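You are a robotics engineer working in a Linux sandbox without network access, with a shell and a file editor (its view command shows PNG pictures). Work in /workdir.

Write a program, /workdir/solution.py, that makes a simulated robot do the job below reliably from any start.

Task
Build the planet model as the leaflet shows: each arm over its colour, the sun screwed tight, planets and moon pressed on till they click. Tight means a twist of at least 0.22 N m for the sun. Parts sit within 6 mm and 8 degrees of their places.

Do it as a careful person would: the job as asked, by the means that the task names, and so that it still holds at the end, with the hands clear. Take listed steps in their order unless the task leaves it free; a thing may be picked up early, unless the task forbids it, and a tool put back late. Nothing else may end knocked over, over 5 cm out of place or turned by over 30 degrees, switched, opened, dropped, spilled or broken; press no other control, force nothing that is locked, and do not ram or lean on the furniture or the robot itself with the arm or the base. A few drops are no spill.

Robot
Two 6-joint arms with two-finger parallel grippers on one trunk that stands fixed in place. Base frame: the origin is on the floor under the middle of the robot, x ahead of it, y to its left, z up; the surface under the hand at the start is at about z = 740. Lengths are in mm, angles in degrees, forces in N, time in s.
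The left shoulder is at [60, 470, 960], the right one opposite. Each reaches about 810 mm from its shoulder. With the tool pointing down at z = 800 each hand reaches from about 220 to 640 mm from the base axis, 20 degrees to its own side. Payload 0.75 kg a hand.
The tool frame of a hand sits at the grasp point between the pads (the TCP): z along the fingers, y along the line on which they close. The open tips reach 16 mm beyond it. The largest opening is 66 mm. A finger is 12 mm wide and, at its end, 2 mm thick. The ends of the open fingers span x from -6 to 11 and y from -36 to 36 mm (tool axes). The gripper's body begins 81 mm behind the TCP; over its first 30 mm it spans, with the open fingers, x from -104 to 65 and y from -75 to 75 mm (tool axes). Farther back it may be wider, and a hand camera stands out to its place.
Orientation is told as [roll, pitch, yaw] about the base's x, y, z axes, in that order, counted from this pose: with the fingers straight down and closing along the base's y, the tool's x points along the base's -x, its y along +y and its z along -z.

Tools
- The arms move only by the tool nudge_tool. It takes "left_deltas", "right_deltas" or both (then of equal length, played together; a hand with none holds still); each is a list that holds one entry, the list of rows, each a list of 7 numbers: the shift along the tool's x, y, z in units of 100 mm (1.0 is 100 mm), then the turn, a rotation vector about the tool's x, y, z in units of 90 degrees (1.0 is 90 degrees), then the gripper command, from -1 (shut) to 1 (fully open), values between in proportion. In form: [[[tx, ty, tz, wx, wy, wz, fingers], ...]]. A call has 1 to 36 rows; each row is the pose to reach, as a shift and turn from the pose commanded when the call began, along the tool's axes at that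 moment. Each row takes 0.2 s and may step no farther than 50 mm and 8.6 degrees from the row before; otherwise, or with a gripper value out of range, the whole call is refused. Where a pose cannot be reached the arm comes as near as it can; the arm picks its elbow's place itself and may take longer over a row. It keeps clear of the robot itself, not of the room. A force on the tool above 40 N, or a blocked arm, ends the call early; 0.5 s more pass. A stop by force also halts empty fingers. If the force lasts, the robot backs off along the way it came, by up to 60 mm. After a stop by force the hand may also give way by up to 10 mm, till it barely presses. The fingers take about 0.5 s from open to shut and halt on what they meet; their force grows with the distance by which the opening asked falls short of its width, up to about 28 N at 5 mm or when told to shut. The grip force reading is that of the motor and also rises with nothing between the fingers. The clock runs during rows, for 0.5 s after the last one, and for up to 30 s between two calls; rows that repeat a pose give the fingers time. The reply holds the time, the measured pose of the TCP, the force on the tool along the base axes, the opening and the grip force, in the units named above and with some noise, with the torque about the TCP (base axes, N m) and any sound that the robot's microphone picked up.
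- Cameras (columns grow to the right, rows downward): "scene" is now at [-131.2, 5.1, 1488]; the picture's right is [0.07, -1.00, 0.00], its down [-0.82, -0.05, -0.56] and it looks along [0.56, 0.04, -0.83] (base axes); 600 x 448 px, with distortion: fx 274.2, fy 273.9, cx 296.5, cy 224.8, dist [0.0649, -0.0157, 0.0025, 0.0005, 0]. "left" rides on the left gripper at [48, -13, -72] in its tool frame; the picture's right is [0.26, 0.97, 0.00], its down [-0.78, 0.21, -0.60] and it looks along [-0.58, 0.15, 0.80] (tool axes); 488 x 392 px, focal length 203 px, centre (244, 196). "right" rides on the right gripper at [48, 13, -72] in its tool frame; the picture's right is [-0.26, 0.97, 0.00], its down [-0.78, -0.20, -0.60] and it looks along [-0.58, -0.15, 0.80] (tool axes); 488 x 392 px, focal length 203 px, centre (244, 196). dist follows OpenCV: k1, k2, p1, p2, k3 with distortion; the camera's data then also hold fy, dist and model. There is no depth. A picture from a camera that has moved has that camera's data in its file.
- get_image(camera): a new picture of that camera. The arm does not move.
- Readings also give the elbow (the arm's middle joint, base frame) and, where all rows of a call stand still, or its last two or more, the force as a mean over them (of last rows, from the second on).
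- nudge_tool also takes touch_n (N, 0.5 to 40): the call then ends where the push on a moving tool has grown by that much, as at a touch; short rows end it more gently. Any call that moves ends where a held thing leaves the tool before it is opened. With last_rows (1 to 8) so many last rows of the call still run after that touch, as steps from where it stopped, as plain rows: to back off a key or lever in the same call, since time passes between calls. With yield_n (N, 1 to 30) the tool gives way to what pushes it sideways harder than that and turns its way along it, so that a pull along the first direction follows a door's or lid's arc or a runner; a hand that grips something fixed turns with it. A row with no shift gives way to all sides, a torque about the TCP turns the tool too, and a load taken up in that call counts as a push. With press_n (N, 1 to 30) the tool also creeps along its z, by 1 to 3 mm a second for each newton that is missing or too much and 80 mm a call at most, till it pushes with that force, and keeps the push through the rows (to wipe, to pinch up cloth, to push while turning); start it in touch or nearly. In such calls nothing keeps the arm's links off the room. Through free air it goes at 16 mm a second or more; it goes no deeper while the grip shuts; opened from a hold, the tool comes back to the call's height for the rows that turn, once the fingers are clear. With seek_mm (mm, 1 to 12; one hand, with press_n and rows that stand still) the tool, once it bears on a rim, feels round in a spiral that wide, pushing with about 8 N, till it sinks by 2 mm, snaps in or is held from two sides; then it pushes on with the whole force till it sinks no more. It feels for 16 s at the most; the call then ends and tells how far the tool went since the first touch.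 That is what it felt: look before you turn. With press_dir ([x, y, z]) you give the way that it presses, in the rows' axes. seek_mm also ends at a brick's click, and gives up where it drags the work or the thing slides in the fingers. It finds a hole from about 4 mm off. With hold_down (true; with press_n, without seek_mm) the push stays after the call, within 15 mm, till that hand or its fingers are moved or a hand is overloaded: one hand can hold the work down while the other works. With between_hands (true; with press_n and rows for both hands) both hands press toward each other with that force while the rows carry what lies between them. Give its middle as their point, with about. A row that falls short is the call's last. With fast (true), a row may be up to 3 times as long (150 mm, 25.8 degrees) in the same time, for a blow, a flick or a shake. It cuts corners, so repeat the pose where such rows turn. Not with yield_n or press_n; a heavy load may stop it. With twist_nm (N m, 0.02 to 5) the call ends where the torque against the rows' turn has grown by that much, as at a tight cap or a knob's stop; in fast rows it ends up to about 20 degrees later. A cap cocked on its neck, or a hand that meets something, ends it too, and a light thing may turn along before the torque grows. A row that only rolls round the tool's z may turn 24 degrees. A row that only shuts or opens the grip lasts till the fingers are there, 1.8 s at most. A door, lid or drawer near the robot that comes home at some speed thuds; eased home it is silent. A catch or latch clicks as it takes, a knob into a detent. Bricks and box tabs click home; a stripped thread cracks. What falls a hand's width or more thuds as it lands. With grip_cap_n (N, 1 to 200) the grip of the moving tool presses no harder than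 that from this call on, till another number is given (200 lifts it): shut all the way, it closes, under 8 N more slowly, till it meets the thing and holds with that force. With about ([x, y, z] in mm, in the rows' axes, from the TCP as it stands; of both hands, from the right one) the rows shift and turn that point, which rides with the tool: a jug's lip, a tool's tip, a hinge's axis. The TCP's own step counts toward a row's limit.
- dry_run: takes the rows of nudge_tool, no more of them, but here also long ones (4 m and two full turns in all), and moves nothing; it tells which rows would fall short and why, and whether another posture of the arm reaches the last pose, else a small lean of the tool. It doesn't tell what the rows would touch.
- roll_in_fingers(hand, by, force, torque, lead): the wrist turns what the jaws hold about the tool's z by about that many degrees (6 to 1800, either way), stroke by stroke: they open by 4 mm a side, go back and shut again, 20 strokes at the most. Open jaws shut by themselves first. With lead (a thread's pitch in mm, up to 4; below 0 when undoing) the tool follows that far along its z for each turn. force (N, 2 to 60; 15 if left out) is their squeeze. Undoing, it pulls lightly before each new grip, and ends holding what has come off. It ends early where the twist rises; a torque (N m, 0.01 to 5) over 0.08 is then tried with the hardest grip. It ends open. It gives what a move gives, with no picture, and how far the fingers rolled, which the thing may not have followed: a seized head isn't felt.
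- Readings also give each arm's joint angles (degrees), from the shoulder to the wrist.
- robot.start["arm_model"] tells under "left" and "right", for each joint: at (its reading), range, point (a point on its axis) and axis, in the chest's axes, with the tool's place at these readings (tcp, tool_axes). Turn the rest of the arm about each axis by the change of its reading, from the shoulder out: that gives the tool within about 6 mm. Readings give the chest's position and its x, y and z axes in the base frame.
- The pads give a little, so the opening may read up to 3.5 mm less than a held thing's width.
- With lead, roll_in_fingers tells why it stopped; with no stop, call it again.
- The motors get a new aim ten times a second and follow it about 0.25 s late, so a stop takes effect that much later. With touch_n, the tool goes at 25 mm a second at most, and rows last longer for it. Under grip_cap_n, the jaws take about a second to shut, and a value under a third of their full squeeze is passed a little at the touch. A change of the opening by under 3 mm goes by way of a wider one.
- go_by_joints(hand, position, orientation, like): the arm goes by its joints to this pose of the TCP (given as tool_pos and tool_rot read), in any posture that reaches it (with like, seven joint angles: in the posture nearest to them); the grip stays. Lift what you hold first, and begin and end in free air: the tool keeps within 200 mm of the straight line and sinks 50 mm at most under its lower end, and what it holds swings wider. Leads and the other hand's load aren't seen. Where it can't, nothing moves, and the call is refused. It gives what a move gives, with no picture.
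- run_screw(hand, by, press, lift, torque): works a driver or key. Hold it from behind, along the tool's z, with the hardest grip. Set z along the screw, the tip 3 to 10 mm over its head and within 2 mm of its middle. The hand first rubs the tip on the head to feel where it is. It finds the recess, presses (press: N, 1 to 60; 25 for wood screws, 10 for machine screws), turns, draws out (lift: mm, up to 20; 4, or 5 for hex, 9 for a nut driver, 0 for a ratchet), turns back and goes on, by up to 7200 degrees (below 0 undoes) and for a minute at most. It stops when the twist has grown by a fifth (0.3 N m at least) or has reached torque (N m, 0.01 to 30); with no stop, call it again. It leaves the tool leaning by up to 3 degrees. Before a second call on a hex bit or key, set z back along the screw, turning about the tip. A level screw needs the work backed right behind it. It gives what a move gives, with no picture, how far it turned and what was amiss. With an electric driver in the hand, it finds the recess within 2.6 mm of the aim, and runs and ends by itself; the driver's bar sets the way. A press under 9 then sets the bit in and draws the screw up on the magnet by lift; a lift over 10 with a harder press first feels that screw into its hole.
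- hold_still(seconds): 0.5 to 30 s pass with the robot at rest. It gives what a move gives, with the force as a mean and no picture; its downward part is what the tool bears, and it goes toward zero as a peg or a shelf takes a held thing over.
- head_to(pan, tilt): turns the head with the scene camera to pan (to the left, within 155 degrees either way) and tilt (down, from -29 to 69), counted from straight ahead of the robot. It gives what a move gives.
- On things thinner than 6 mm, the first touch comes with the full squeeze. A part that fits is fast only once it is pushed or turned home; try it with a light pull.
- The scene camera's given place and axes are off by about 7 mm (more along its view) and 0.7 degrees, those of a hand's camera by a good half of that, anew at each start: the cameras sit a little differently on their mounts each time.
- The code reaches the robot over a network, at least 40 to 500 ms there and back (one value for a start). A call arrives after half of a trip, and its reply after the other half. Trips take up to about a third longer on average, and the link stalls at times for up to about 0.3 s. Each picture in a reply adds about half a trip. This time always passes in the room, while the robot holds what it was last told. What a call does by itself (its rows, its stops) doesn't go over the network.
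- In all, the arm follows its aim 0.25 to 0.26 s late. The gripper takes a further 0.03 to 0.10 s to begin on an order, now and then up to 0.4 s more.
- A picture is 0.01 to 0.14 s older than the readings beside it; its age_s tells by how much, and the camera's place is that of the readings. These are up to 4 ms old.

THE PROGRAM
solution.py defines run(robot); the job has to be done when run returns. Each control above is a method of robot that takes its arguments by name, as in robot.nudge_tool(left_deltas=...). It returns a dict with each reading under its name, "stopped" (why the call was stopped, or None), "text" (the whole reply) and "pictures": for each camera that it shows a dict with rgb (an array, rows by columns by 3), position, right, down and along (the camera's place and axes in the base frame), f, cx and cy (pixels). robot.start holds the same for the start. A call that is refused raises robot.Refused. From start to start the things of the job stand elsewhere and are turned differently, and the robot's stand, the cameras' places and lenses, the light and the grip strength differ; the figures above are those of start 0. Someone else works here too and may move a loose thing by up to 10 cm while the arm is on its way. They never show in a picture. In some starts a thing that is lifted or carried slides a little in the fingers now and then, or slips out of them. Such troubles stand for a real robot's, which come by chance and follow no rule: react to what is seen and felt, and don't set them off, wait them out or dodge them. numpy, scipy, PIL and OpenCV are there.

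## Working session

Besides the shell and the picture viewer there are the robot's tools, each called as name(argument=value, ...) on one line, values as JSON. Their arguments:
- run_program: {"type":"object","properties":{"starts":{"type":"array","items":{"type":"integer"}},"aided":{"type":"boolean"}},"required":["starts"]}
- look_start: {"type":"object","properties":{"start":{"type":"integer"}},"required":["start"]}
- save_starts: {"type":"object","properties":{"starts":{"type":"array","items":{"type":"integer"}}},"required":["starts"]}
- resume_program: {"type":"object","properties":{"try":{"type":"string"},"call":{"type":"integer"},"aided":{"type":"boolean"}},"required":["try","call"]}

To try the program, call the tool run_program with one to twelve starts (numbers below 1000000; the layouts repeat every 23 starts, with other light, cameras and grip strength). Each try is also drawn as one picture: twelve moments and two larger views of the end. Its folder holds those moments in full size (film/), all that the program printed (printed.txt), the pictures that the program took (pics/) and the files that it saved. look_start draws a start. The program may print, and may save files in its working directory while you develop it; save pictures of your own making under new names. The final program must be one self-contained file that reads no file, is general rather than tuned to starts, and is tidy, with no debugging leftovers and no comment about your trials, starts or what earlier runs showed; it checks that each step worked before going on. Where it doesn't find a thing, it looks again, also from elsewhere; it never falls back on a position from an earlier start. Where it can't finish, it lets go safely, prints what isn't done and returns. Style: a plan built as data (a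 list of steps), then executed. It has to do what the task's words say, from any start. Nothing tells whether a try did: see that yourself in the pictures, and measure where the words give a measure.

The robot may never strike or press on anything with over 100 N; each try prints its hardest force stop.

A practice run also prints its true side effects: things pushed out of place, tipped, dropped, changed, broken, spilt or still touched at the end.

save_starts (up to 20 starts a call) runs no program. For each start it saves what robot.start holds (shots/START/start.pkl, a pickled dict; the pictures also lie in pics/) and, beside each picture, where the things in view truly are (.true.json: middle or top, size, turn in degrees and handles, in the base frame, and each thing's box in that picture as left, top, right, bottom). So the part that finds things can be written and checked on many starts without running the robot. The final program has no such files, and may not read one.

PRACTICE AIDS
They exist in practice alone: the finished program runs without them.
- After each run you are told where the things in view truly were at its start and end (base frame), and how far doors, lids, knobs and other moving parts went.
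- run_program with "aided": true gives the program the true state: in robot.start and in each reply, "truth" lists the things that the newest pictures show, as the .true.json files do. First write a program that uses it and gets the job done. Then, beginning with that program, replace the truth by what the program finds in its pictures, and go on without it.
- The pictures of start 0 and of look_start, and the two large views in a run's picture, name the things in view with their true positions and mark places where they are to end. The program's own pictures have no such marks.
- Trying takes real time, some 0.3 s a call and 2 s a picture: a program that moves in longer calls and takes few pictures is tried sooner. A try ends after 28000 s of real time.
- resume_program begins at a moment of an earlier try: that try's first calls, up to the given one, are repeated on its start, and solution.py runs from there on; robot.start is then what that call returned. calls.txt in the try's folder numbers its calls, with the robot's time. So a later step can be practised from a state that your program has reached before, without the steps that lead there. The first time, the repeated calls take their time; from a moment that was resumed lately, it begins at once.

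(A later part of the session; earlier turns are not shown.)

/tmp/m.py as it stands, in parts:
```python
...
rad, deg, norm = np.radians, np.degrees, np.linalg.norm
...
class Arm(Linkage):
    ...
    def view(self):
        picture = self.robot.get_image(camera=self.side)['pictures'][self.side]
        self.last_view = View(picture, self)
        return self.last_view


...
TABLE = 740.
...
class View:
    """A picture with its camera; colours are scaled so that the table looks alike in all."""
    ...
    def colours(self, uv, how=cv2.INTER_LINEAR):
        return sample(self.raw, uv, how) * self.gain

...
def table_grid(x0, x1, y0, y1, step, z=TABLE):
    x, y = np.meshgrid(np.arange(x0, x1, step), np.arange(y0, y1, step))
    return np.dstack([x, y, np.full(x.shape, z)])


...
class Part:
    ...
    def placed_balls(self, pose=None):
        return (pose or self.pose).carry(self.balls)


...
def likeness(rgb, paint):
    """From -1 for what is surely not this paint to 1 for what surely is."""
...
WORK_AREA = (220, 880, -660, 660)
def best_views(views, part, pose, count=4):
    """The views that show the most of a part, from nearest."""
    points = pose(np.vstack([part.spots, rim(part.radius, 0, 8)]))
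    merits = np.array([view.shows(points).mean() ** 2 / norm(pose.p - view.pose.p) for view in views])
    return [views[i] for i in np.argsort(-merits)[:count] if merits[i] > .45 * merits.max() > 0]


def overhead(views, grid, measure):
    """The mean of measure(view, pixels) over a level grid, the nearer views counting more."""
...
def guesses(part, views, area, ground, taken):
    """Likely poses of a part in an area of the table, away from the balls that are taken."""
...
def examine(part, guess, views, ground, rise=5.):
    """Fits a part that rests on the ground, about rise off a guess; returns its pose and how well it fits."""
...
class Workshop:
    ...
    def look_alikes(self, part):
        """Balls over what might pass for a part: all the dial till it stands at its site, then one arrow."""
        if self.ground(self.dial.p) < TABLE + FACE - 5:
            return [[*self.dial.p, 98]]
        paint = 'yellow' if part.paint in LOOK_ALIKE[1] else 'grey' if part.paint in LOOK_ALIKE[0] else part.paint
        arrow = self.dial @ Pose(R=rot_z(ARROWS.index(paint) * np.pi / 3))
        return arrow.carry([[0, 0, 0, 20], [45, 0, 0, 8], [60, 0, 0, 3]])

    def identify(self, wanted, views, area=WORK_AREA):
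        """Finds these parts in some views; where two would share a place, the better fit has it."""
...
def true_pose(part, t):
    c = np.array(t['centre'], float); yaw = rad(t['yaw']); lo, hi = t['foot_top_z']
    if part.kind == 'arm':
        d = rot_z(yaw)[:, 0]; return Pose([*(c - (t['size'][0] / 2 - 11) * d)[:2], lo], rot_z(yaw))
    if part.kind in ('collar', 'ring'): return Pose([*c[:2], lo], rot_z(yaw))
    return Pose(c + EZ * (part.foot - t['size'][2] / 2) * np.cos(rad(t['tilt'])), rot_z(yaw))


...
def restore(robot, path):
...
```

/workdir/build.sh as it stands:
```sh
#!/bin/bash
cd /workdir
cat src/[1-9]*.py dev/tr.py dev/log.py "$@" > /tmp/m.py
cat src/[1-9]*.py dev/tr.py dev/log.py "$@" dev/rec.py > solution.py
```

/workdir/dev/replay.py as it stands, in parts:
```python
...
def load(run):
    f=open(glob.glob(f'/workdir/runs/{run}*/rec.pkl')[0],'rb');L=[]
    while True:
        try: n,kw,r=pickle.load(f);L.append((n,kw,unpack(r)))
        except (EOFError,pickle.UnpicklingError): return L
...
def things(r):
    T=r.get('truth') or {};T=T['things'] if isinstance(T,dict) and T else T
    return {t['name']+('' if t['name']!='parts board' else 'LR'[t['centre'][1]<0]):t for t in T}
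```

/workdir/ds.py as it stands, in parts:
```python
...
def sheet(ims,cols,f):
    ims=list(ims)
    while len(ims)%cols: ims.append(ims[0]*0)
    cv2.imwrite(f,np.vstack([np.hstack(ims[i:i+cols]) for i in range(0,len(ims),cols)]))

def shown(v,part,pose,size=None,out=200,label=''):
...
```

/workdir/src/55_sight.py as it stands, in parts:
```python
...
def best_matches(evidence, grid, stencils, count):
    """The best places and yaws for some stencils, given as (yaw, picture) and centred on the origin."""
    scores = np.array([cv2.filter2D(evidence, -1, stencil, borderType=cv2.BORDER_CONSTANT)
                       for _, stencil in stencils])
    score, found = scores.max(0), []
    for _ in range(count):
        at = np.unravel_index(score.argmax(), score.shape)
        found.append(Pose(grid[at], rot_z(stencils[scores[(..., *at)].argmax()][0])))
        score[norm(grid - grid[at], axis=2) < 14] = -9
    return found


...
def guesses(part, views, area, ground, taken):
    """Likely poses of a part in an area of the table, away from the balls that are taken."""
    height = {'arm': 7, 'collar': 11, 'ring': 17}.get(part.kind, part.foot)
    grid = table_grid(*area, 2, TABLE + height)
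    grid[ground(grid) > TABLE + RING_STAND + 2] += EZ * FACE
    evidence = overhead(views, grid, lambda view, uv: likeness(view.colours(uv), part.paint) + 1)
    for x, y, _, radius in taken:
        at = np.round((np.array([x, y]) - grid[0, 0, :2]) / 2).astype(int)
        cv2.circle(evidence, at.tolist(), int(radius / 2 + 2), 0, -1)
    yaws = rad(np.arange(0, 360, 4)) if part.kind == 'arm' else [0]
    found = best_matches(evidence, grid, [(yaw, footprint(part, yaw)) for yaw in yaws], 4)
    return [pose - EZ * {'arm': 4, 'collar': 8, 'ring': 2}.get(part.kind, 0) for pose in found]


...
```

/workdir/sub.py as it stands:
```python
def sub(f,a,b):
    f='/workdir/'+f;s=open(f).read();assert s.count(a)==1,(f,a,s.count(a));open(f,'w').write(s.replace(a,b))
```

```bash
cd /workdir && cat rp.py ds.py t28.py t38.py; grep -i "moon" runs/031_start70/log.txt | head; python3 - <<'E'
import pickle
f=open('runs/031_start70/rec.pkl','rb');n=0
while n<80:
    name,kw,r=pickle.load(f)
    if isinstance(r,dict):
        for t in r.get('truth') or []:
            if 'moon' in t['name']: print(n,name,kw if name!='nudge_tool' else '',t)
    n+=1
E
```

```text
# replays a run through the current code, collecting what keep() is given
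from ds import *
import io,contextlib
def replay_run(run,stop=None,quiet=True):
    kept=[];m.keep=lambda *a:kept.append(a)
    R=Replay(run,stop)
    class W:
        start=R.start;Refused=R.Refused
        def __getattr__(s,n):
            def call(**kw):
                r=getattr(R,n)(**kw);m.TRUTH.update({t['name']:t for t in r.get('truth') or []});return r
            return call
    with contextlib.redirect_stdout(io.StringIO()) if quiet else contextlib.nullcontext():
        try: m.run(W())
        except (End,Trouble) as e: print('ended',repr(e),R.n)
    return kept
def drawn(v,part,poses,scale=1):
    im=v.raw[...,::-1].copy();im=cv2.resize(im,None,fx=scale,fy=scale,interpolation=cv2.INTER_CUBIC)
    for pose,c in zip(poses,((255,255,0),(255,0,255))):
        o=outline(v,part,pose)
        for u in v.project(pose(o[0])) if len(o[0]) else []: cv2.circle(im,tuple((((u+.5)*scale-.5)*8).astype(int).tolist()),7,c,-1,cv2.LINE_AA,3)
    return im
def from_ck(run,ck):
    "builder restored at a checkpoint, and the later calls' views"
    b=restore(None,glob.glob(f'/workdir/runs/{run}*/ck_{ck}.pkl')[0]);L=load(run);V={};arms={a.side:a for a in b.arms};T={}
    for i,(n,kw,r) in enumerate(L):
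        if isinstance(r,str): continue
        T={**T,**things(r)}
        if n!='get_image':
            for a in b.arms: a.reply=r
        elif kw['camera']!='scene' and i>ck:
            a=arms[kw['camera']];pic=r['pictures'][a.side];V[i]=View(pic,a);V[i].T=T
    return b,V,L
# cached calibrated datasets
import sys,time,pickle,os;sys.path[:0]=['/tmp','dev'];import m;from m import *;from replay import *
np.set_printoptions(precision=2,suppress=True,linewidth=200)
RUNS=['012_start3','012_start10','012_start18','014_start24','014_start29','014_start34','014_start42']
def data(run):
    L=load(run)
    class Rb: start=L[0][2]
    arms={s:Arm(Rb,s) for s in('left','right')};T={};V=[]
    for n,kw,r in L[1:]:
        if isinstance(r,str): continue
        for k,t in things(r).items(): T.setdefault(k,t)
        if n=='nudge_tool':
            for a in arms.values(): a.reply=r
        for c,pic in r['pictures'].items():
            if c=='scene': scene=View(pic)
            else: a=arms[c];V.append(View(pic,a))
    t=T['star dial'];dial=Pose([*t['centre'][:2],760.5],rot_z(rad(t['yaw'])));f=f'/workdir/v/cal_{run}.pkl'
    if not os.path.exists(f):
        S=[]
        for v in V[:34]:
            d,sc=spot_dial(v,dial.p,70,dial.yaw+rad([-12,-8,-4,0,4,8,12]));d,k=fit_dial(v,d,False)
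            if k>100:S.append((v,v.pose.inverse()@d,0))
        (d,),g=calibrate(list(arms.values()),S,[dial])
        pickle.dump(([(a.offset,a.mount.p,a.mount.R,a.base.p,a.base.R) for a in arms.values()],d.p,d.R),open(f,'wb'))
    A,p,R=pickle.load(open(f,'rb'));d=Pose(p,R)
    for a,(o,mp,mR,bp,bR) in zip(arms.values(),A): a.offset=o;a.mount=Pose(mp,mR);a.base=Pose(bp,bR)
    for v in V:v.locate()
    return scene,V,d,T,arms,d.p-dial.p
def crop(v,centre,size_mm,out=240,draw=()):
    "view re-aimed at a point, with world z up"
    z=unit(centre-v.pose.p);x=unit(np.cross(z,EZ));y=np.cross(z,x)
    g=(np.mgrid[:out,:out][::-1].transpose(1,2,0)/out-.5)*size_mm
    im=v.colours(v.project(centre+g[...,:1]*x+g[...,1:]*y),cv2.INTER_CUBIC).clip(0,255).astype('u1')[...,::-1].copy()
    D=norm(centre-v.pose.p)
    for pts in draw:
        r=pts-v.pose.p;uv=(np.c_[r@x,r@y]/(r@z)[:,None]*D/size_mm+.5)*out
        cv2.polylines(im,[(cv2.convexHull(uv.astype('f4'))*16).astype('i4')],True,(255,255,0),1,cv2.LINE_AA,4)
    return im
def sheet(ims,cols,f):
    ims=list(ims)
    while len(ims)%cols: ims.append(ims[0]*0)
    cv2.imwrite(f,np.vstack([np.hstack(ims[i:i+cols]) for i in range(0,len(ims),cols)]))

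def shown(v,part,pose,size=None,out=200,label=''):
    c=pose(np.array([0,0,6.]) if part.kind in('arm','collar') else np.zeros(3));size=size or part.radius*2+25
    im=crop(v,c,size,out);z=unit(c-v.pose.p);x=unit(np.cross(z,EZ));y=np.cross(z,x);D=norm(c-v.pose.p)
    o=outline(v,part,pose)
    if len(o[0]):
        r=pose(o[0])-v.pose.p;uv=(np.c_[r@x,r@y]/(r@z)[:,None]*D/size+.5)*out
        for u in uv: cv2.circle(im,tuple((u*8).astype(int).tolist()),6,(255,255,0),-1,cv2.LINE_AA,3)
    cv2.putText(im,label,(2,12),0,.4,(255,255,255),1,cv2.LINE_AA);return im
from rp import *
import sys
run,a,b_=sys.argv[1],int(sys.argv[2]),int(sys.argv[3]);names=sys.argv[4].split(',')
L=load(run)
for i in range(a,b_):
    n,kw,r=L[i]
    if isinstance(r,str): print(i,n,r);continue
    T=things(r);s='right' if 'right_deltas' in kw else 'left' if 'left_deltas' in kw else None
    print(i,n[:5],*( [np.array(r[s+'_tool_pos']),np.array(r[s+'_ft_force']),r[s+'_gripper_width']] if s else []),*[f"|{np.array(T[k]['centre'])} y{T[k]['yaw']:.0f} t{T[k]['tilt']}" for k in names if k in T],*[l[:30] for l in r.get('text','').split('\n') if 'heard' in l])
from rp import *
import sys
L=load(sys.argv[1]);ims=[]
for i in map(int,sys.argv[2:]):
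    for c,p in L[i][2]['pictures'].items():
        im=cv2.resize(p['rgb'][...,::-1],(732,588),interpolation=cv2.INTER_CUBIC);cv2.putText(im,f'{i} {c}',(4,16),0,.6,(255,255,255),2);ims.append(im)
sheet(ims,2,'v/a.png')
0 start {} {'name': 'white moon', 'centre': [660.0, -336.0, 756.0], 'size': [13.0, 13.0, 21.0], 'yaw': -129.0, 'tilt': 0, 'foot_top_z': [746.0, 767.0]}
1 nudge_tool  {'name': 'white moon', 'centre': [660.0, -336.0, 756.0], 'size': [13.0, 13.0, 21.0], 'yaw': -129.0, 'tilt': 0, 'foot_top_z': [746.0, 767.0]}
2 nudge_tool  {'name': 'white moon', 'centre': [660.0, -336.0, 756.0], 'size': [13.0, 13.0, 21.0], 'yaw': -129.0, 'tilt': 0, 'foot_top_z': [746.0, 767.0]}
3 head_to {'pan': 0, 'tilt': 48} {'name': 'white moon', 'centre': [660.0, -336.0, 756.0], 'size': [13.0, 13.0, 21.0], 'yaw': -129.0, 'tilt': 0, 'foot_top_z': [746.0, 767.0]}
4 get_image {'camera': 'scene'} {'name': 'white moon', 'centre': [660.0, -336.0, 756.0], 'size': [13.0, 13.0, 21.0], 'yaw': -129.0, 'tilt': 0, 'foot_top_z': [746.0, 767.0]}
5 nudge_tool  {'name': 'white moon', 'centre': [660.0, -336.0, 756.0], 'size': [13.0, 13.0, 21.0], 'yaw': -129.0, 'tilt': 0, 'foot_top_z': [746.0, 767.0]}
6 get_image {'camera': 'left'} {'name': 'white moon', 'centre': [660.0, -336.0, 756.0], 'size': [13.0, 13.0, 21.0], 'yaw': -129.0, 'tilt': 0, 'foot_top_z': [746.0, 767.0]}
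7 nudge_tool  {'name': 'white moon', 'centre': [660.0, -336.0, 756.0], 'size': [13.0, 13.0, 21.0], 'yaw': -129.0, 'tilt': 0, 'foot_top_z': [746.0, 767.0]}
8 get_image {'camera': 'left'} {'name': 'white moon', 'centre': [660.0, -336.0, 756.0], 'size': [13.0, 13.0, 21.0], 'yaw': -129.0, 'tilt': 0, 'foot_top_z': [746.0, 767.0]}
9 nudge_tool  {'name': 'white moon', 'centre': [660.0, -336.0, 756.0], 'size': [13.0, 13.0, 21.0], 'yaw': -129.0, 'tilt': 0, 'foot_top_z': [746.0, 767.0]}
10 get_image {'camera': 'left'} {'name': 'white moon', 'centre': [660.0, -336.0, 756.0], 'size': [13.0, 13.0, 21.0], 'yaw': -129.0, 'tilt': 0, 'foot_top_z': [746.0, 767.0]}
11 nudge_tool  {'name': 'white moon', 'centre': [660.0, -336.0, 756.0], 'size': [13.0, 13.0, 21.0], 'yaw': -129.0, 'tilt': 0, 'foot_top_z': [746.0, 767.0]}
12 get_image {'camera': 'left'} {'name': 'white moon', 'centre': [660.0, -336.0, 756.0], 'size': [13.0, 13.0, 21.0], 'yaw': -129.0, 'tilt': 0, 'foot_top_z': [746.0, 767.0]}
13 nudge_tool  {'name': 'white moon', 'centre': [660.0, -336.0, 756.0], 'size': [13.0, 13.0, 21.0], 'yaw': -129.0, 'tilt': 0, 'foot_top_z': [746.0, 767.0]}
14 nudge_tool  {'name': 'white moon', 'centre': [660.0, -336.0, 756.0], 'size': [13.0, 13.0, 21.0], 'yaw': -129.0, 'tilt': 0, 'foot_top_z': [746.0, 767.0]}
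15 get_image {'camera': 'left'} {'name': 'white moon', 'centre': [660.0, -336.0, 756.0], 'size': [13.0, 13.0, 21.0], 'yaw': -129.0, 'tilt': 0, 'foot_top_z': [746.0, 767.0]}
16 nudge_tool  {'name': 'white moon', 'centre': [660.0, -336.0, 756.0], 'size': [13.0, 13.0, 21.0], 'yaw': -129.0, 'tilt': 0, 'foot_top_z': [746.0, 767.0]}
17 get_image {'camera': 'left'} {'name': 'white moon', 'centre': [660.0, -336.0, 756.0], 'size': [13.0, 13.0, 21.0], 'yaw': -129.0, 'tilt': 0, 'foot_top_z': [746.0, 767.0]}
18 nudge_tool  {'name': 'white moon', 'centre': [660.0, -336.0, 756.0], 'size': [13.0, 13.0, 21.0], 'yaw': -129.0, 'tilt': 0, 'foot_top_z': [746.0, 767.0]}
19 get_image {'camera': 'left'} {'name': 'white moon', 'centre': [660.0, -336.0, 756.0], 'size': [13.0, 13.0, 21.0], 'yaw': -129.0, 'tilt': 0, 'foot_top_z': [746.0, 767.0]}
20 nudge_tool  {'name': 'white moon', 'centre': [660.0, -336.0, 756.0], 'size': [13.0, 13.0, 21.0], 'yaw': -129.0, 'tilt': 0, 'foot_top_z': [746.0, 767.0]}
21 nudge_tool  {'name': 'white moon', 'centre': [660.0, -336.0, 756.0], 'size': [13.0, 13.0, 21.0], 'yaw': -129.0, 'tilt': 0, 'foot_top_z': [746.0, 767.0]}
22 get_image {'camera': 'left'} {'name': 'white moon', 'centre': [660.0, -336.0, 756.0], 'size': [13.0, 13.0, 21.0], 'yaw': -129.0, 'tilt': 0, 'foot_top_z': [746.0, 767.0]}
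23 nudge_tool  {'name': 'white moon', 'centre': [660.0, -336.0, 756.0], 'size': [13.0, 13.0, 21.0], 'yaw': -129.0, 'tilt': 0, 'foot_top_z': [746.0, 767.0]}
24 get_image {'camera': 'left'} {'name': 'white moon', 'centre': [660.0, -336.0, 756.0], 'size': [13.0, 13.0, 21.0], 'yaw': -129.0, 'tilt': 0, 'foot_top_z': [746.0, 767.0]}
25 nudge_tool  {'name': 'white moon', 'centre': [660.0, -336.0, 756.0], 'size': [13.0, 13.0, 21.0], 'yaw': -129.0, 'tilt': 0, 'foot_top_z': [746.0, 767.0]}
26 get_image {'camera': 'left'} {'name': 'white moon', 'centre': [660.0, -336.0, 756.0], 'size': [13.0, 13.0, 21.0], 'yaw': -129.0, 'tilt': 0, 'foot_top_z': [746.0, 767.0]}
27 nudge_tool  {'name': 'white moon', 'centre': [660.0, -336.0, 756.0], 'size': [13.0, 13.0, 21.0], 'yaw': -129.0, 'tilt': 0, 'foot_top_z': [746.0, 767.0]}
28 get_image {'camera': 'left'} {'name': 'white moon', 'centre': [660.0, -336.0, 756.0], 'size': [13.0, 13.0, 21.0], 'yaw': -129.0, 'tilt': 0, 'foot_top_z': [746.0, 767.0]}
29 nudge_tool  {'name': 'white moon', 'centre': [660.0, -336.0, 756.0], 'size': [13.0, 13.0, 21.0], 'yaw': -129.0, 'tilt': 0, 'foot_top_z': [746.0, 767.0]}
30 get_image {'camera': 'left'} {'name': 'white moon', 'centre': [660.0, -336.0, 756.0], 'size': [13.0, 13.0, 21.0], 'yaw': -129.0, 'tilt': 0, 'foot_top_z': [746.0, 767.0]}
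31 nudge_tool  {'name': 'white moon', 'centre': [660.0, -336.0, 756.0], 'size': [13.0, 13.0, 21.0], 'yaw': -129.0, 'tilt': 0, 'foot_top_z': [746.0, 767.0]}
32 get_image {'camera': 'left'} {'name': 'white moon', 'centre': [660.0, -336.0, 756.0], 'size': [13.0, 13.0, 21.0], 'yaw': -129.0, 'tilt': 0, 'foot_top_z': [746.0, 767.0]}
33 nudge_tool  {'name': 'white moon', 'centre': [660.0, -336.0, 756.0], 'size': [13.0, 13.0, 21.0], 'yaw': -129.0, 'tilt': 0, 'foot_top_z': [746.0, 767.0]}
34 get_image {'camera': 'left'} {'name': 'white moon', 'centre': [660.0, -336.0, 756.0], 'size': [13.0, 13.0, 21.0], 'yaw': -129.0, 'tilt': 0, 'foot_top_z': [746.0, 767.0]}
35 nudge_tool  {'name': 'white moon', 'centre': [660.0, -336.0, 756.0], 'size': [13.0, 13.0, 21.0], 'yaw': -129.0, 'tilt': 0, 'foot_top_z': [746.0, 767.0]}
36 get_image {'camera': 'left'} {'name': 'white moon', 'centre': [660.0, -336.0, 756.0], 'size': [13.0, 13.0, 21.0], 'yaw': -129.0, 'tilt': 0, 'foot_top_z': [746.0, 767.0]}
37 nudge_tool  {'name': 'white moon', 'centre': [660.0, -336.0, 756.0], 'size': [13.0, 13.0, 21.0], 'yaw': -129.0, 'tilt': 0, 'foot_top_z': [746.0, 767.0]}
38 get_image {'camera': 'left'} {'name': 'white moon', 'centre': [660.0, -336.0, 756.0], 'size': [13.0, 13.0, 21.0], 'yaw': -129.0, 'tilt': 0, 'foot_top_z': [746.0, 767.0]}
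39 nudge_tool  {'name': 'white moon', 'centre': [660.0, -336.0, 756.0], 'size': [13.0, 13.0, 21.0], 'yaw': -129.0, 'tilt': 0, 'foot_top_z': [746.0, 767.0]}
40 get_image {'camera': 'left'} {'name': 'white moon', 'centre': [660.0, -336.0, 756.0], 'size': [13.0, 13.0, 21.0], 'yaw': -129.0, 'tilt': 0, 'foot_top_z': [746.0, 767.0]}
41 nudge_tool  {'name': 'white moon', 'centre': [660.0, -336.0, 756.0], 'size': [13.0, 13.0, 21.0], 'yaw': -129.0, 'tilt': 0, 'foot_top_z': [746.0, 767.0]}
42 nudge_tool  {'name': 'white moon', 'centre': [660.0, -336.0, 756.0], 'size': [13.0, 13.0, 21.0], 'yaw': -129.0, 'tilt': 0, 'foot_top_z': [746.0, 767.0]}
43 nudge_tool  {'name': 'white moon', 'centre': [660.0, -336.0, 756.0], 'size': [13.0, 13.0, 21.0], 'yaw': -129.0, 'tilt': 0, 'foot_top_z': [746.0, 767.0]}
44 get_image {'camera': 'right'} {'name': 'white moon', 'centre': [660.0, -336.0, 756.0], 'size': [13.0, 13.0, 21.0], 'yaw': -129.0, 'tilt': 0, 'foot_top_z': [746.0, 767.0]}
45 nudge_tool  {'name': 'white moon', 'centre': [660.0, -336.0, 756.0], 'size': [13.0, 13.0, 21.0], 'yaw': -129.0, 'tilt': 0, 'foot_top_z': [746.0, 767.0]}
46 get_image {'camera': 'right'} {'name': 'white moon', 'centre': [660.0, -336.0, 756.0], 'size': [13.0, 13.0, 21.0], 'yaw': -129.0, 'tilt': 0, 'foot_top_z': [746.0, 767.0]}
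47 nudge_tool  {'name': 'white moon', 'centre': [660.0, -336.0, 756.0], 'size': [13.0, 13.0, 21.0], 'yaw': -129.0, 'tilt': 0, 'foot_top_z': [746.0, 767.0]}
48 get_image {'camera': 'right'} {'name': 'white moon', 'centre': [660.0, -336.0, 756.0], 'size': [13.0, 13.0, 21.0], 'yaw': -129.0, 'tilt': 0, 'foot_top_z': [746.0, 767.0]}
49 nudge_tool  {'name': 'white moon', 'centre': [660.0, -336.0, 756.0], 'size': [13.0, 13.0, 21.0], 'yaw': -129.0, 'tilt': 0, 'foot_top_z': [746.0, 767.0]}
50 get_image {'camera': 'right'} {'name': 'white moon', 'centre': [660.0, -336.0, 756.0], 'size': [13.0, 13.0, 21.0], 'yaw': -129.0, 'tilt': 0, 'foot_top_z': [746.0, 767.0]}
51 nudge_tool  {'name': 'white moon', 'centre': [660.0, -336.0, 756.0], 'size': [13.0, 13.0, 21.0], 'yaw': -129.0, 'tilt': 0, 'foot_top_z': [746.0, 767.0]}
52 get_image {'camera': 'right'} {'name': 'white moon', 'centre': [660.0, -336.0, 756.0], 'size': [13.0, 13.0, 21.0], 'yaw': -129.0, 'tilt': 0, 'foot_top_z': [746.0, 767.0]}
53 nudge_tool  {'name': 'white moon', 'centre': [660.0, -336.0, 756.0], 'size': [13.0, 13.0, 21.0], 'yaw': -129.0, 'tilt': 0, 'foot_top_z': [746.0, 767.0]}
54 get_image {'camera': 'right'} {'name': 'white moon', 'centre': [660.0, -336.0, 756.0], 'size': [13.0, 13.0, 21.0], 'yaw': -129.0, 'tilt': 0, 'foot_top_z': [746.0, 767.0]}
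55 nudge_tool  {'name': 'white moon', 'centre': [660.0, -336.0, 756.0], 'size': [13.0, 13.0, 21.0], 'yaw': -129.0, 'tilt': 0, 'foot_top_z': [746.0, 767.0]}
56 get_image {'camera': 'right'} {'name': 'white moon', 'centre': [660.0, -336.0, 756.0], 'size': [13.0, 13.0, 21.0], 'yaw': -129.0, 'tilt': 0, 'foot_top_z': [746.0, 767.0]}
57 nudge_tool  {'name': 'white moon', 'centre': [660.0, -336.0, 756.0], 'size': [13.0, 13.0, 21.0], 'yaw': -129.0, 'tilt': 0, 'foot_top_z': [746.0, 767.0]}
58 get_image {'camera': 'right'} {'name': 'white moon', 'centre': [660.0, -336.0, 756.0], 'size': [13.0, 13.0, 21.0], 'yaw': -129.0, 'tilt': 0, 'foot_top_z': [746.0, 767.0]}
59 nudge_tool  {'name': 'white moon', 'centre': [660.0, -336.0, 756.0], 'size': [13.0, 13.0, 21.0], 'yaw': -129.0, 'tilt': 0, 'foot_top_z': [746.0, 767.0]}
60 get_image {'camera': 'right'} {'name': 'white moon', 'centre': [660.0, -336.0, 756.0], 'size': [13.0, 13.0, 21.0], 'yaw': -129.0, 'tilt': 0, 'foot_top_z': [746.0, 767.0]}
61 nudge_tool  {'name': 'white moon', 'centre': [660.0, -336.0, 756.0], 'size': [13.0, 13.0, 21.0], 'yaw': -129.0, 'tilt': 0, 'foot_top_z': [746.0, 767.0]}
62 get_image {'camera': 'right'} {'name': 'white moon', 'centre': [660.0, -336.0, 756.0], 'size': [13.0, 13.0, 21.0], 'yaw': -129.0, 'tilt': 0, 'foot_top_z': [746.0, 767.0]}
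63 nudge_tool  {'name': 'white moon', 'centre': [660.0, -336.0, 756.0], 'size': [13.0, 13.0, 21.0], 'yaw': -129.0, 'tilt': 0, 'foot_top_z': [746.0, 767.0]}
64 get_image {'camera': 'right'} {'name': 'white moon', 'centre': [660.0, -336.0, 756.0], 'size': [13.0, 13.0, 21.0], 'yaw': -129.0, 'tilt': 0, 'foot_top_z': [746.0, 767.0]}
65 nudge_tool  {'name': 'white moon', 'centre': [660.0, -336.0, 756.0], 'size': [13.0, 13.0, 21.0], 'yaw': -129.0, 'tilt': 0, 'foot_top_z': [746.0, 767.0]}
66 get_image {'camera': 'right'} {'name': 'white moon', 'centre': [660.0, -336.0, 756.0], 'size': [13.0, 13.0, 21.0], 'yaw': -129.0, 'tilt': 0, 'foot_top_z': [746.0, 767.0]}
67 nudge_tool  {'name': 'white moon', 'centre': [660.0, -336.0, 756.0], 'size': [13.0, 13.0, 21.0], 'yaw': -129.0, 'tilt': 0, 'foot_top_z': [746.0, 767.0]}
68 get_image {'camera': 'right'} {'name': 'white moon', 'centre': [660.0, -336.0, 756.0], 'size': [13.0, 13.0, 21.0], 'yaw': -129.0, 'tilt': 0, 'foot_top_z': [746.0, 767.0]}
69 nudge_tool  {'name': 'white moon', 'centre': [660.0, -336.0, 756.0], 'size': [13.0, 13.0, 21.0], 'yaw': -129.0, 'tilt': 0, 'foot_top_z': [746.0, 767.0]}
70 get_image {'camera': 'right'} {'name': 'white moon', 'centre': [660.0, -336.0, 756.0], 'size': [13.0, 13.0, 21.0], 'yaw': -129.0, 'tilt': 0, 'foot_top_z': [746.0, 767.0]}
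71 nudge_tool  {'name': 'white moon', 'centre': [660.0, -336.0, 756.0], 'size': [13.0, 13.0, 21.0], 'yaw': -129.0, 'tilt': 0, 'foot_top_z': [746.0, 767.0]}
72 get_image {'camera': 'right'} {'name': 'white moon', 'centre': [660.0, -336.0, 756.0], 'size': [13.0, 13.0, 21.0], 'yaw': -129.0, 'tilt': 0, 'foot_top_z': [746.0, 767.0]}
73 nudge_tool  {'name': 'white moon', 'centre': [660.0, -336.0, 756.0], 'size': [13.0, 13.0, 21.0], 'yaw': -129.0, 'tilt': 0, 'foot_top_z': [746.0, 767.0]}
74 get_image {'camera': 'right'} {'name': 'white moon', 'centre': [660.0, -336.0, 756.0], 'size': [13.0, 13.0, 21.0], 'yaw': -129.0, 'tilt': 0, 'foot_top_z': [746.0, 767.0]}
75 nudge_tool  {'name': 'white moon', 'centre': [660.0, -336.0, 756.0], 'size': [13.0, 13.0, 21.0], 'yaw': -129.0, 'tilt': 0, 'foot_top_z': [746.0, 767.0]}
76 get_image {'camera': 'right'} {'name': 'white moon', 'centre': [660.0, -336.0, 756.0], 'size': [13.0, 13.0, 21.0], 'yaw': -129.0, 'tilt': 0, 'foot_top_z': [746.0, 767.0]}
77 nudge_tool  {'name': 'white moon', 'centre': [660.0, -336.0, 756.0], 'size': [13.0, 13.0, 21.0], 'yaw': -129.0, 'tilt': 0, 'foot_top_z': [746.0, 767.0]}
78 get_image {'camera': 'right'} {'name': 'white moon', 'centre': [660.0, -336.0, 756.0], 'size': [13.0, 13.0, 21.0], 'yaw': -129.0, 'tilt': 0, 'foot_top_z': [746.0, 767.0]}
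79 nudge_tool  {'name': 'white moon', 'centre': [660.0, -336.0, 756.0], 'size': [13.0, 13.0, 21.0], 'yaw': -129.0, 'tilt': 0, 'foot_top_z': [746.0, 767.0]}
```

```bash
cd /workdir && cat > t47.py <<'E'
# the survey of a run, offline: views from the record with the checkpoint's calibration
from rp import *
import sys,glob
def survey_views(run):
    d=glob.glob(f'/workdir/runs/{run}*')[0];ck=min(int(f.split('_')[-1][:-4]) for f in glob.glob(d+'/ck_*.pkl'))
    b=restore(None,f'{d}/ck_{ck}.pkl');L=load(run);V=[];arms={a.side:a for a in b.arms};T={}
    for i,(n,kw,r) in enumerate(L[:ck+1]):
        if isinstance(r,str): continue
        for k,t in things(r).items(): T.setdefault(k,t)
        if n!='get_image':
            for a in b.arms: a.reply=r
        elif kw['camera']!='scene':
            a=arms[kw['camera']];V.append(View(r['pictures'][a.side],a))
    return b,V,T
if __name__=='__main__':
    b,V,T=survey_views(sys.argv[1]);part=b.parts[sys.argv[2]];tp=true_pose(part,T[part.name]);print(tp.p)
    known=[p.placed_balls()[p.balls[:,2]<8] for p in b.parts.values() if p.pose and p.kind=='arm']
    for g in guesses(part,V,WORK_AREA,b.ground,np.vstack([b.look_alikes(part)]+known)):
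        pose,me=examine(part,g,V,b.ground);print(g.p,pose.p,deg(pose.tilt),me)
    pose,me=examine(part,tp,V,b.ground);print('true',pose.p,me)
    sheet([shown(v,part,pose,70,300) for v in best_views(V,part,tp)],4,'v/a.png')
E
python3 t47.py 031_start70 "white moon"
```

```text
[ 660. -336.  760.]
[ 398.  -470.   754.5] [ 397.34 -469.97  755.62] 0.0 0.7446808510638298
[226.  652.  754.5] [226.  652.  754.5] 0.0 0.0
[404.  652.  754.5] [404.  652.  754.5] 0.0 0.0
[374.  652.  754.5] [374.  652.  754.5] 0.0 0.0
true [ 668.71 -335.55  758.78] 0.75
```

View /workdir/v/a.png

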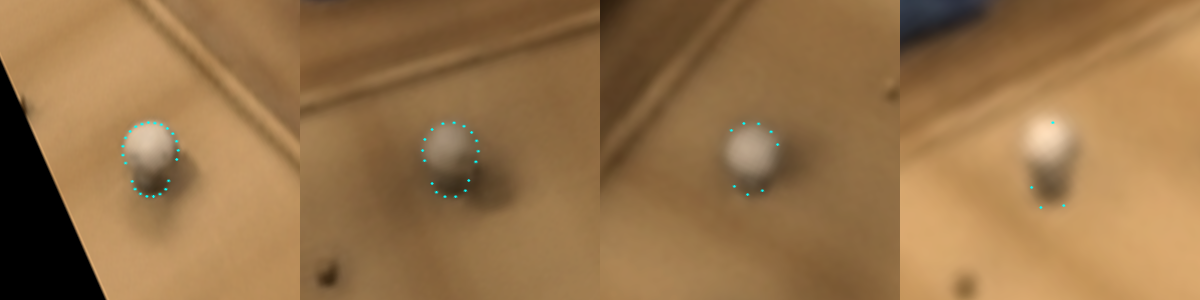

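```bash
cd /workdir && cat > t48.py <<'E'
from t47 import *
b,V,T=survey_views(sys.argv[1]);part=b.parts[sys.argv[2]]
grid=table_grid(*WORK_AREA,2,TABLE+part.foot)
ev=overhead(V,grid,lambda view,uv:likeness(view.colours(uv),part.paint)+1)
rgb=np.dstack([overhead(V,grid,lambda view,uv:view.colours(uv)[...,k]) for k in (2,1,0)])
im=np.hstack([np.repeat((ev*127)[...,None],3,2),rgb]).clip(0,255).astype('u1')
cv2.imwrite('v/a.png',cv2.resize(im,None,fx=1.5,fy=1.5))
E
python3 t48.py 031_start70 "white moon"
```

```text
(no output)
```

View /workdir/v/a.png

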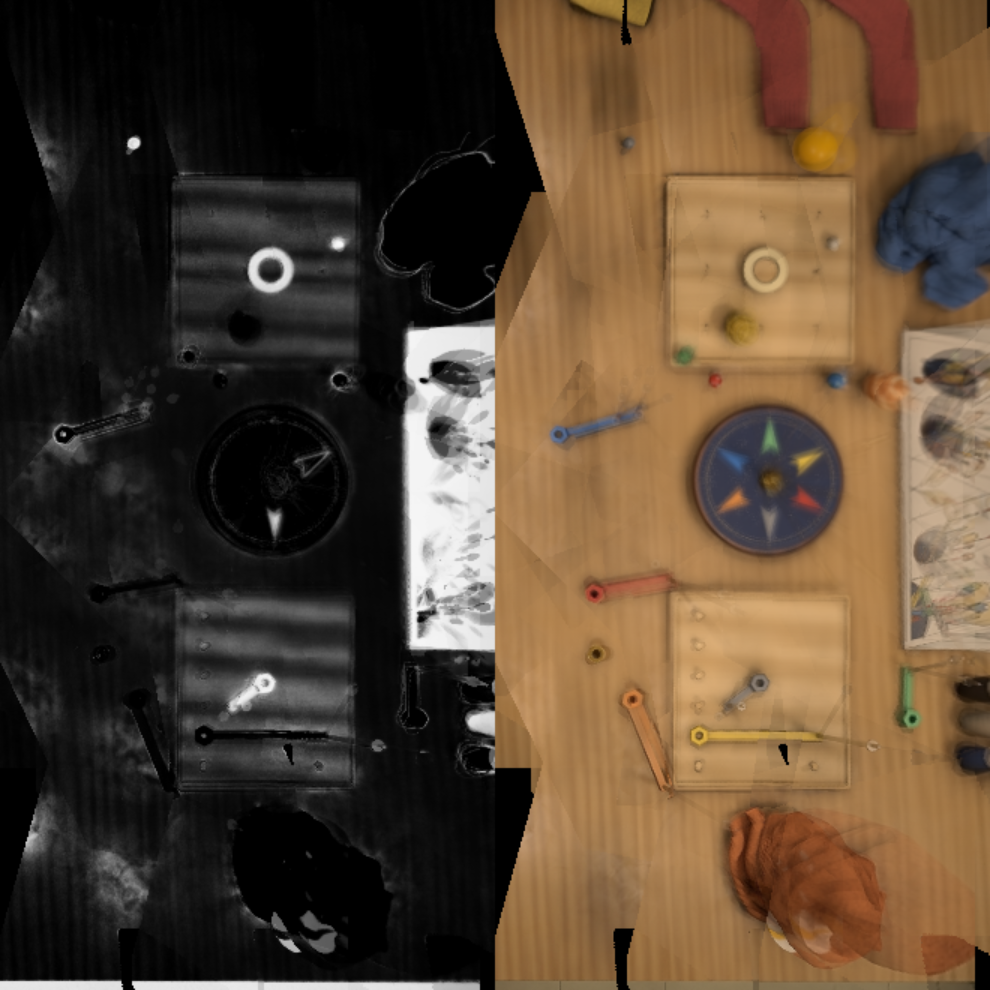

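```bash
cd /workdir && python3 - <<'E'
from sub import sub
sub('src/55_sight.py',"""    scores = np.array([cv2.filter2D(evidence, -1, stencil, borderType=cv2.BORDER_CONSTANT)
                       for _, stencil in stencils])""","""    scores = np.array([cv2.filter2D(evidence, -1, stencil, borderType=cv2.BORDER_REPLICATE)
                       for _, stencil in stencils])""")
sub('src/55_sight.py',"for yaw in yaws], 4)","for yaw in yaws], 5)")
E
./build.sh; cat > t49.py <<'E'
from t47 import *
for run in sys.argv[1:]:
    b,V,T=survey_views(run);b.dial_places=b.dial_places[:1];t=time.time()
    old={n:p.pose for n,p in b.parts.items()};m.log=lambda *a:None
    ranks={}
    b.identify(list(b.parts.values()),V)
    print(run,round(time.time()-t),[(n,None if not p.pose else p.pose.p.round(),None if not old[n] else old[n].p.round()) for n,p in b.parts.items() if not p.pose or not old[n] or norm(p.pose.p-old[n].p)>2.5],flush=True)
E
(python3 t49.py 031_start70 031_start72 031_start79 031_start80 & python3 t49.py 031_start82 031_start86 031_start87 031_start88; wait)
```

```text
031_start70 19 [('white moon', array([ 669., -336.,  759.]), None)]
031_start82 19 []
031_start72 20 []
031_start86 20 [('yellow arm', array([435., 369., 745.]), array([435., 368., 748.])), ('green arm', array([415., 500., 743.]), array([417., 500., 739.]))]
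031_start79 18 [('white moon', array([ 507., -201.,  747.]), array([ 505., -209.,  748.]))]
031_start87 18 []
031_start80 19 []
031_start88 21 []
```

```bash
cd /workdir && rm -rf /tmp/src_032 && cp -r src /tmp/src_032 && cp /tmp/m.py /tmp/m_032.py
```

```text
(no output)
```

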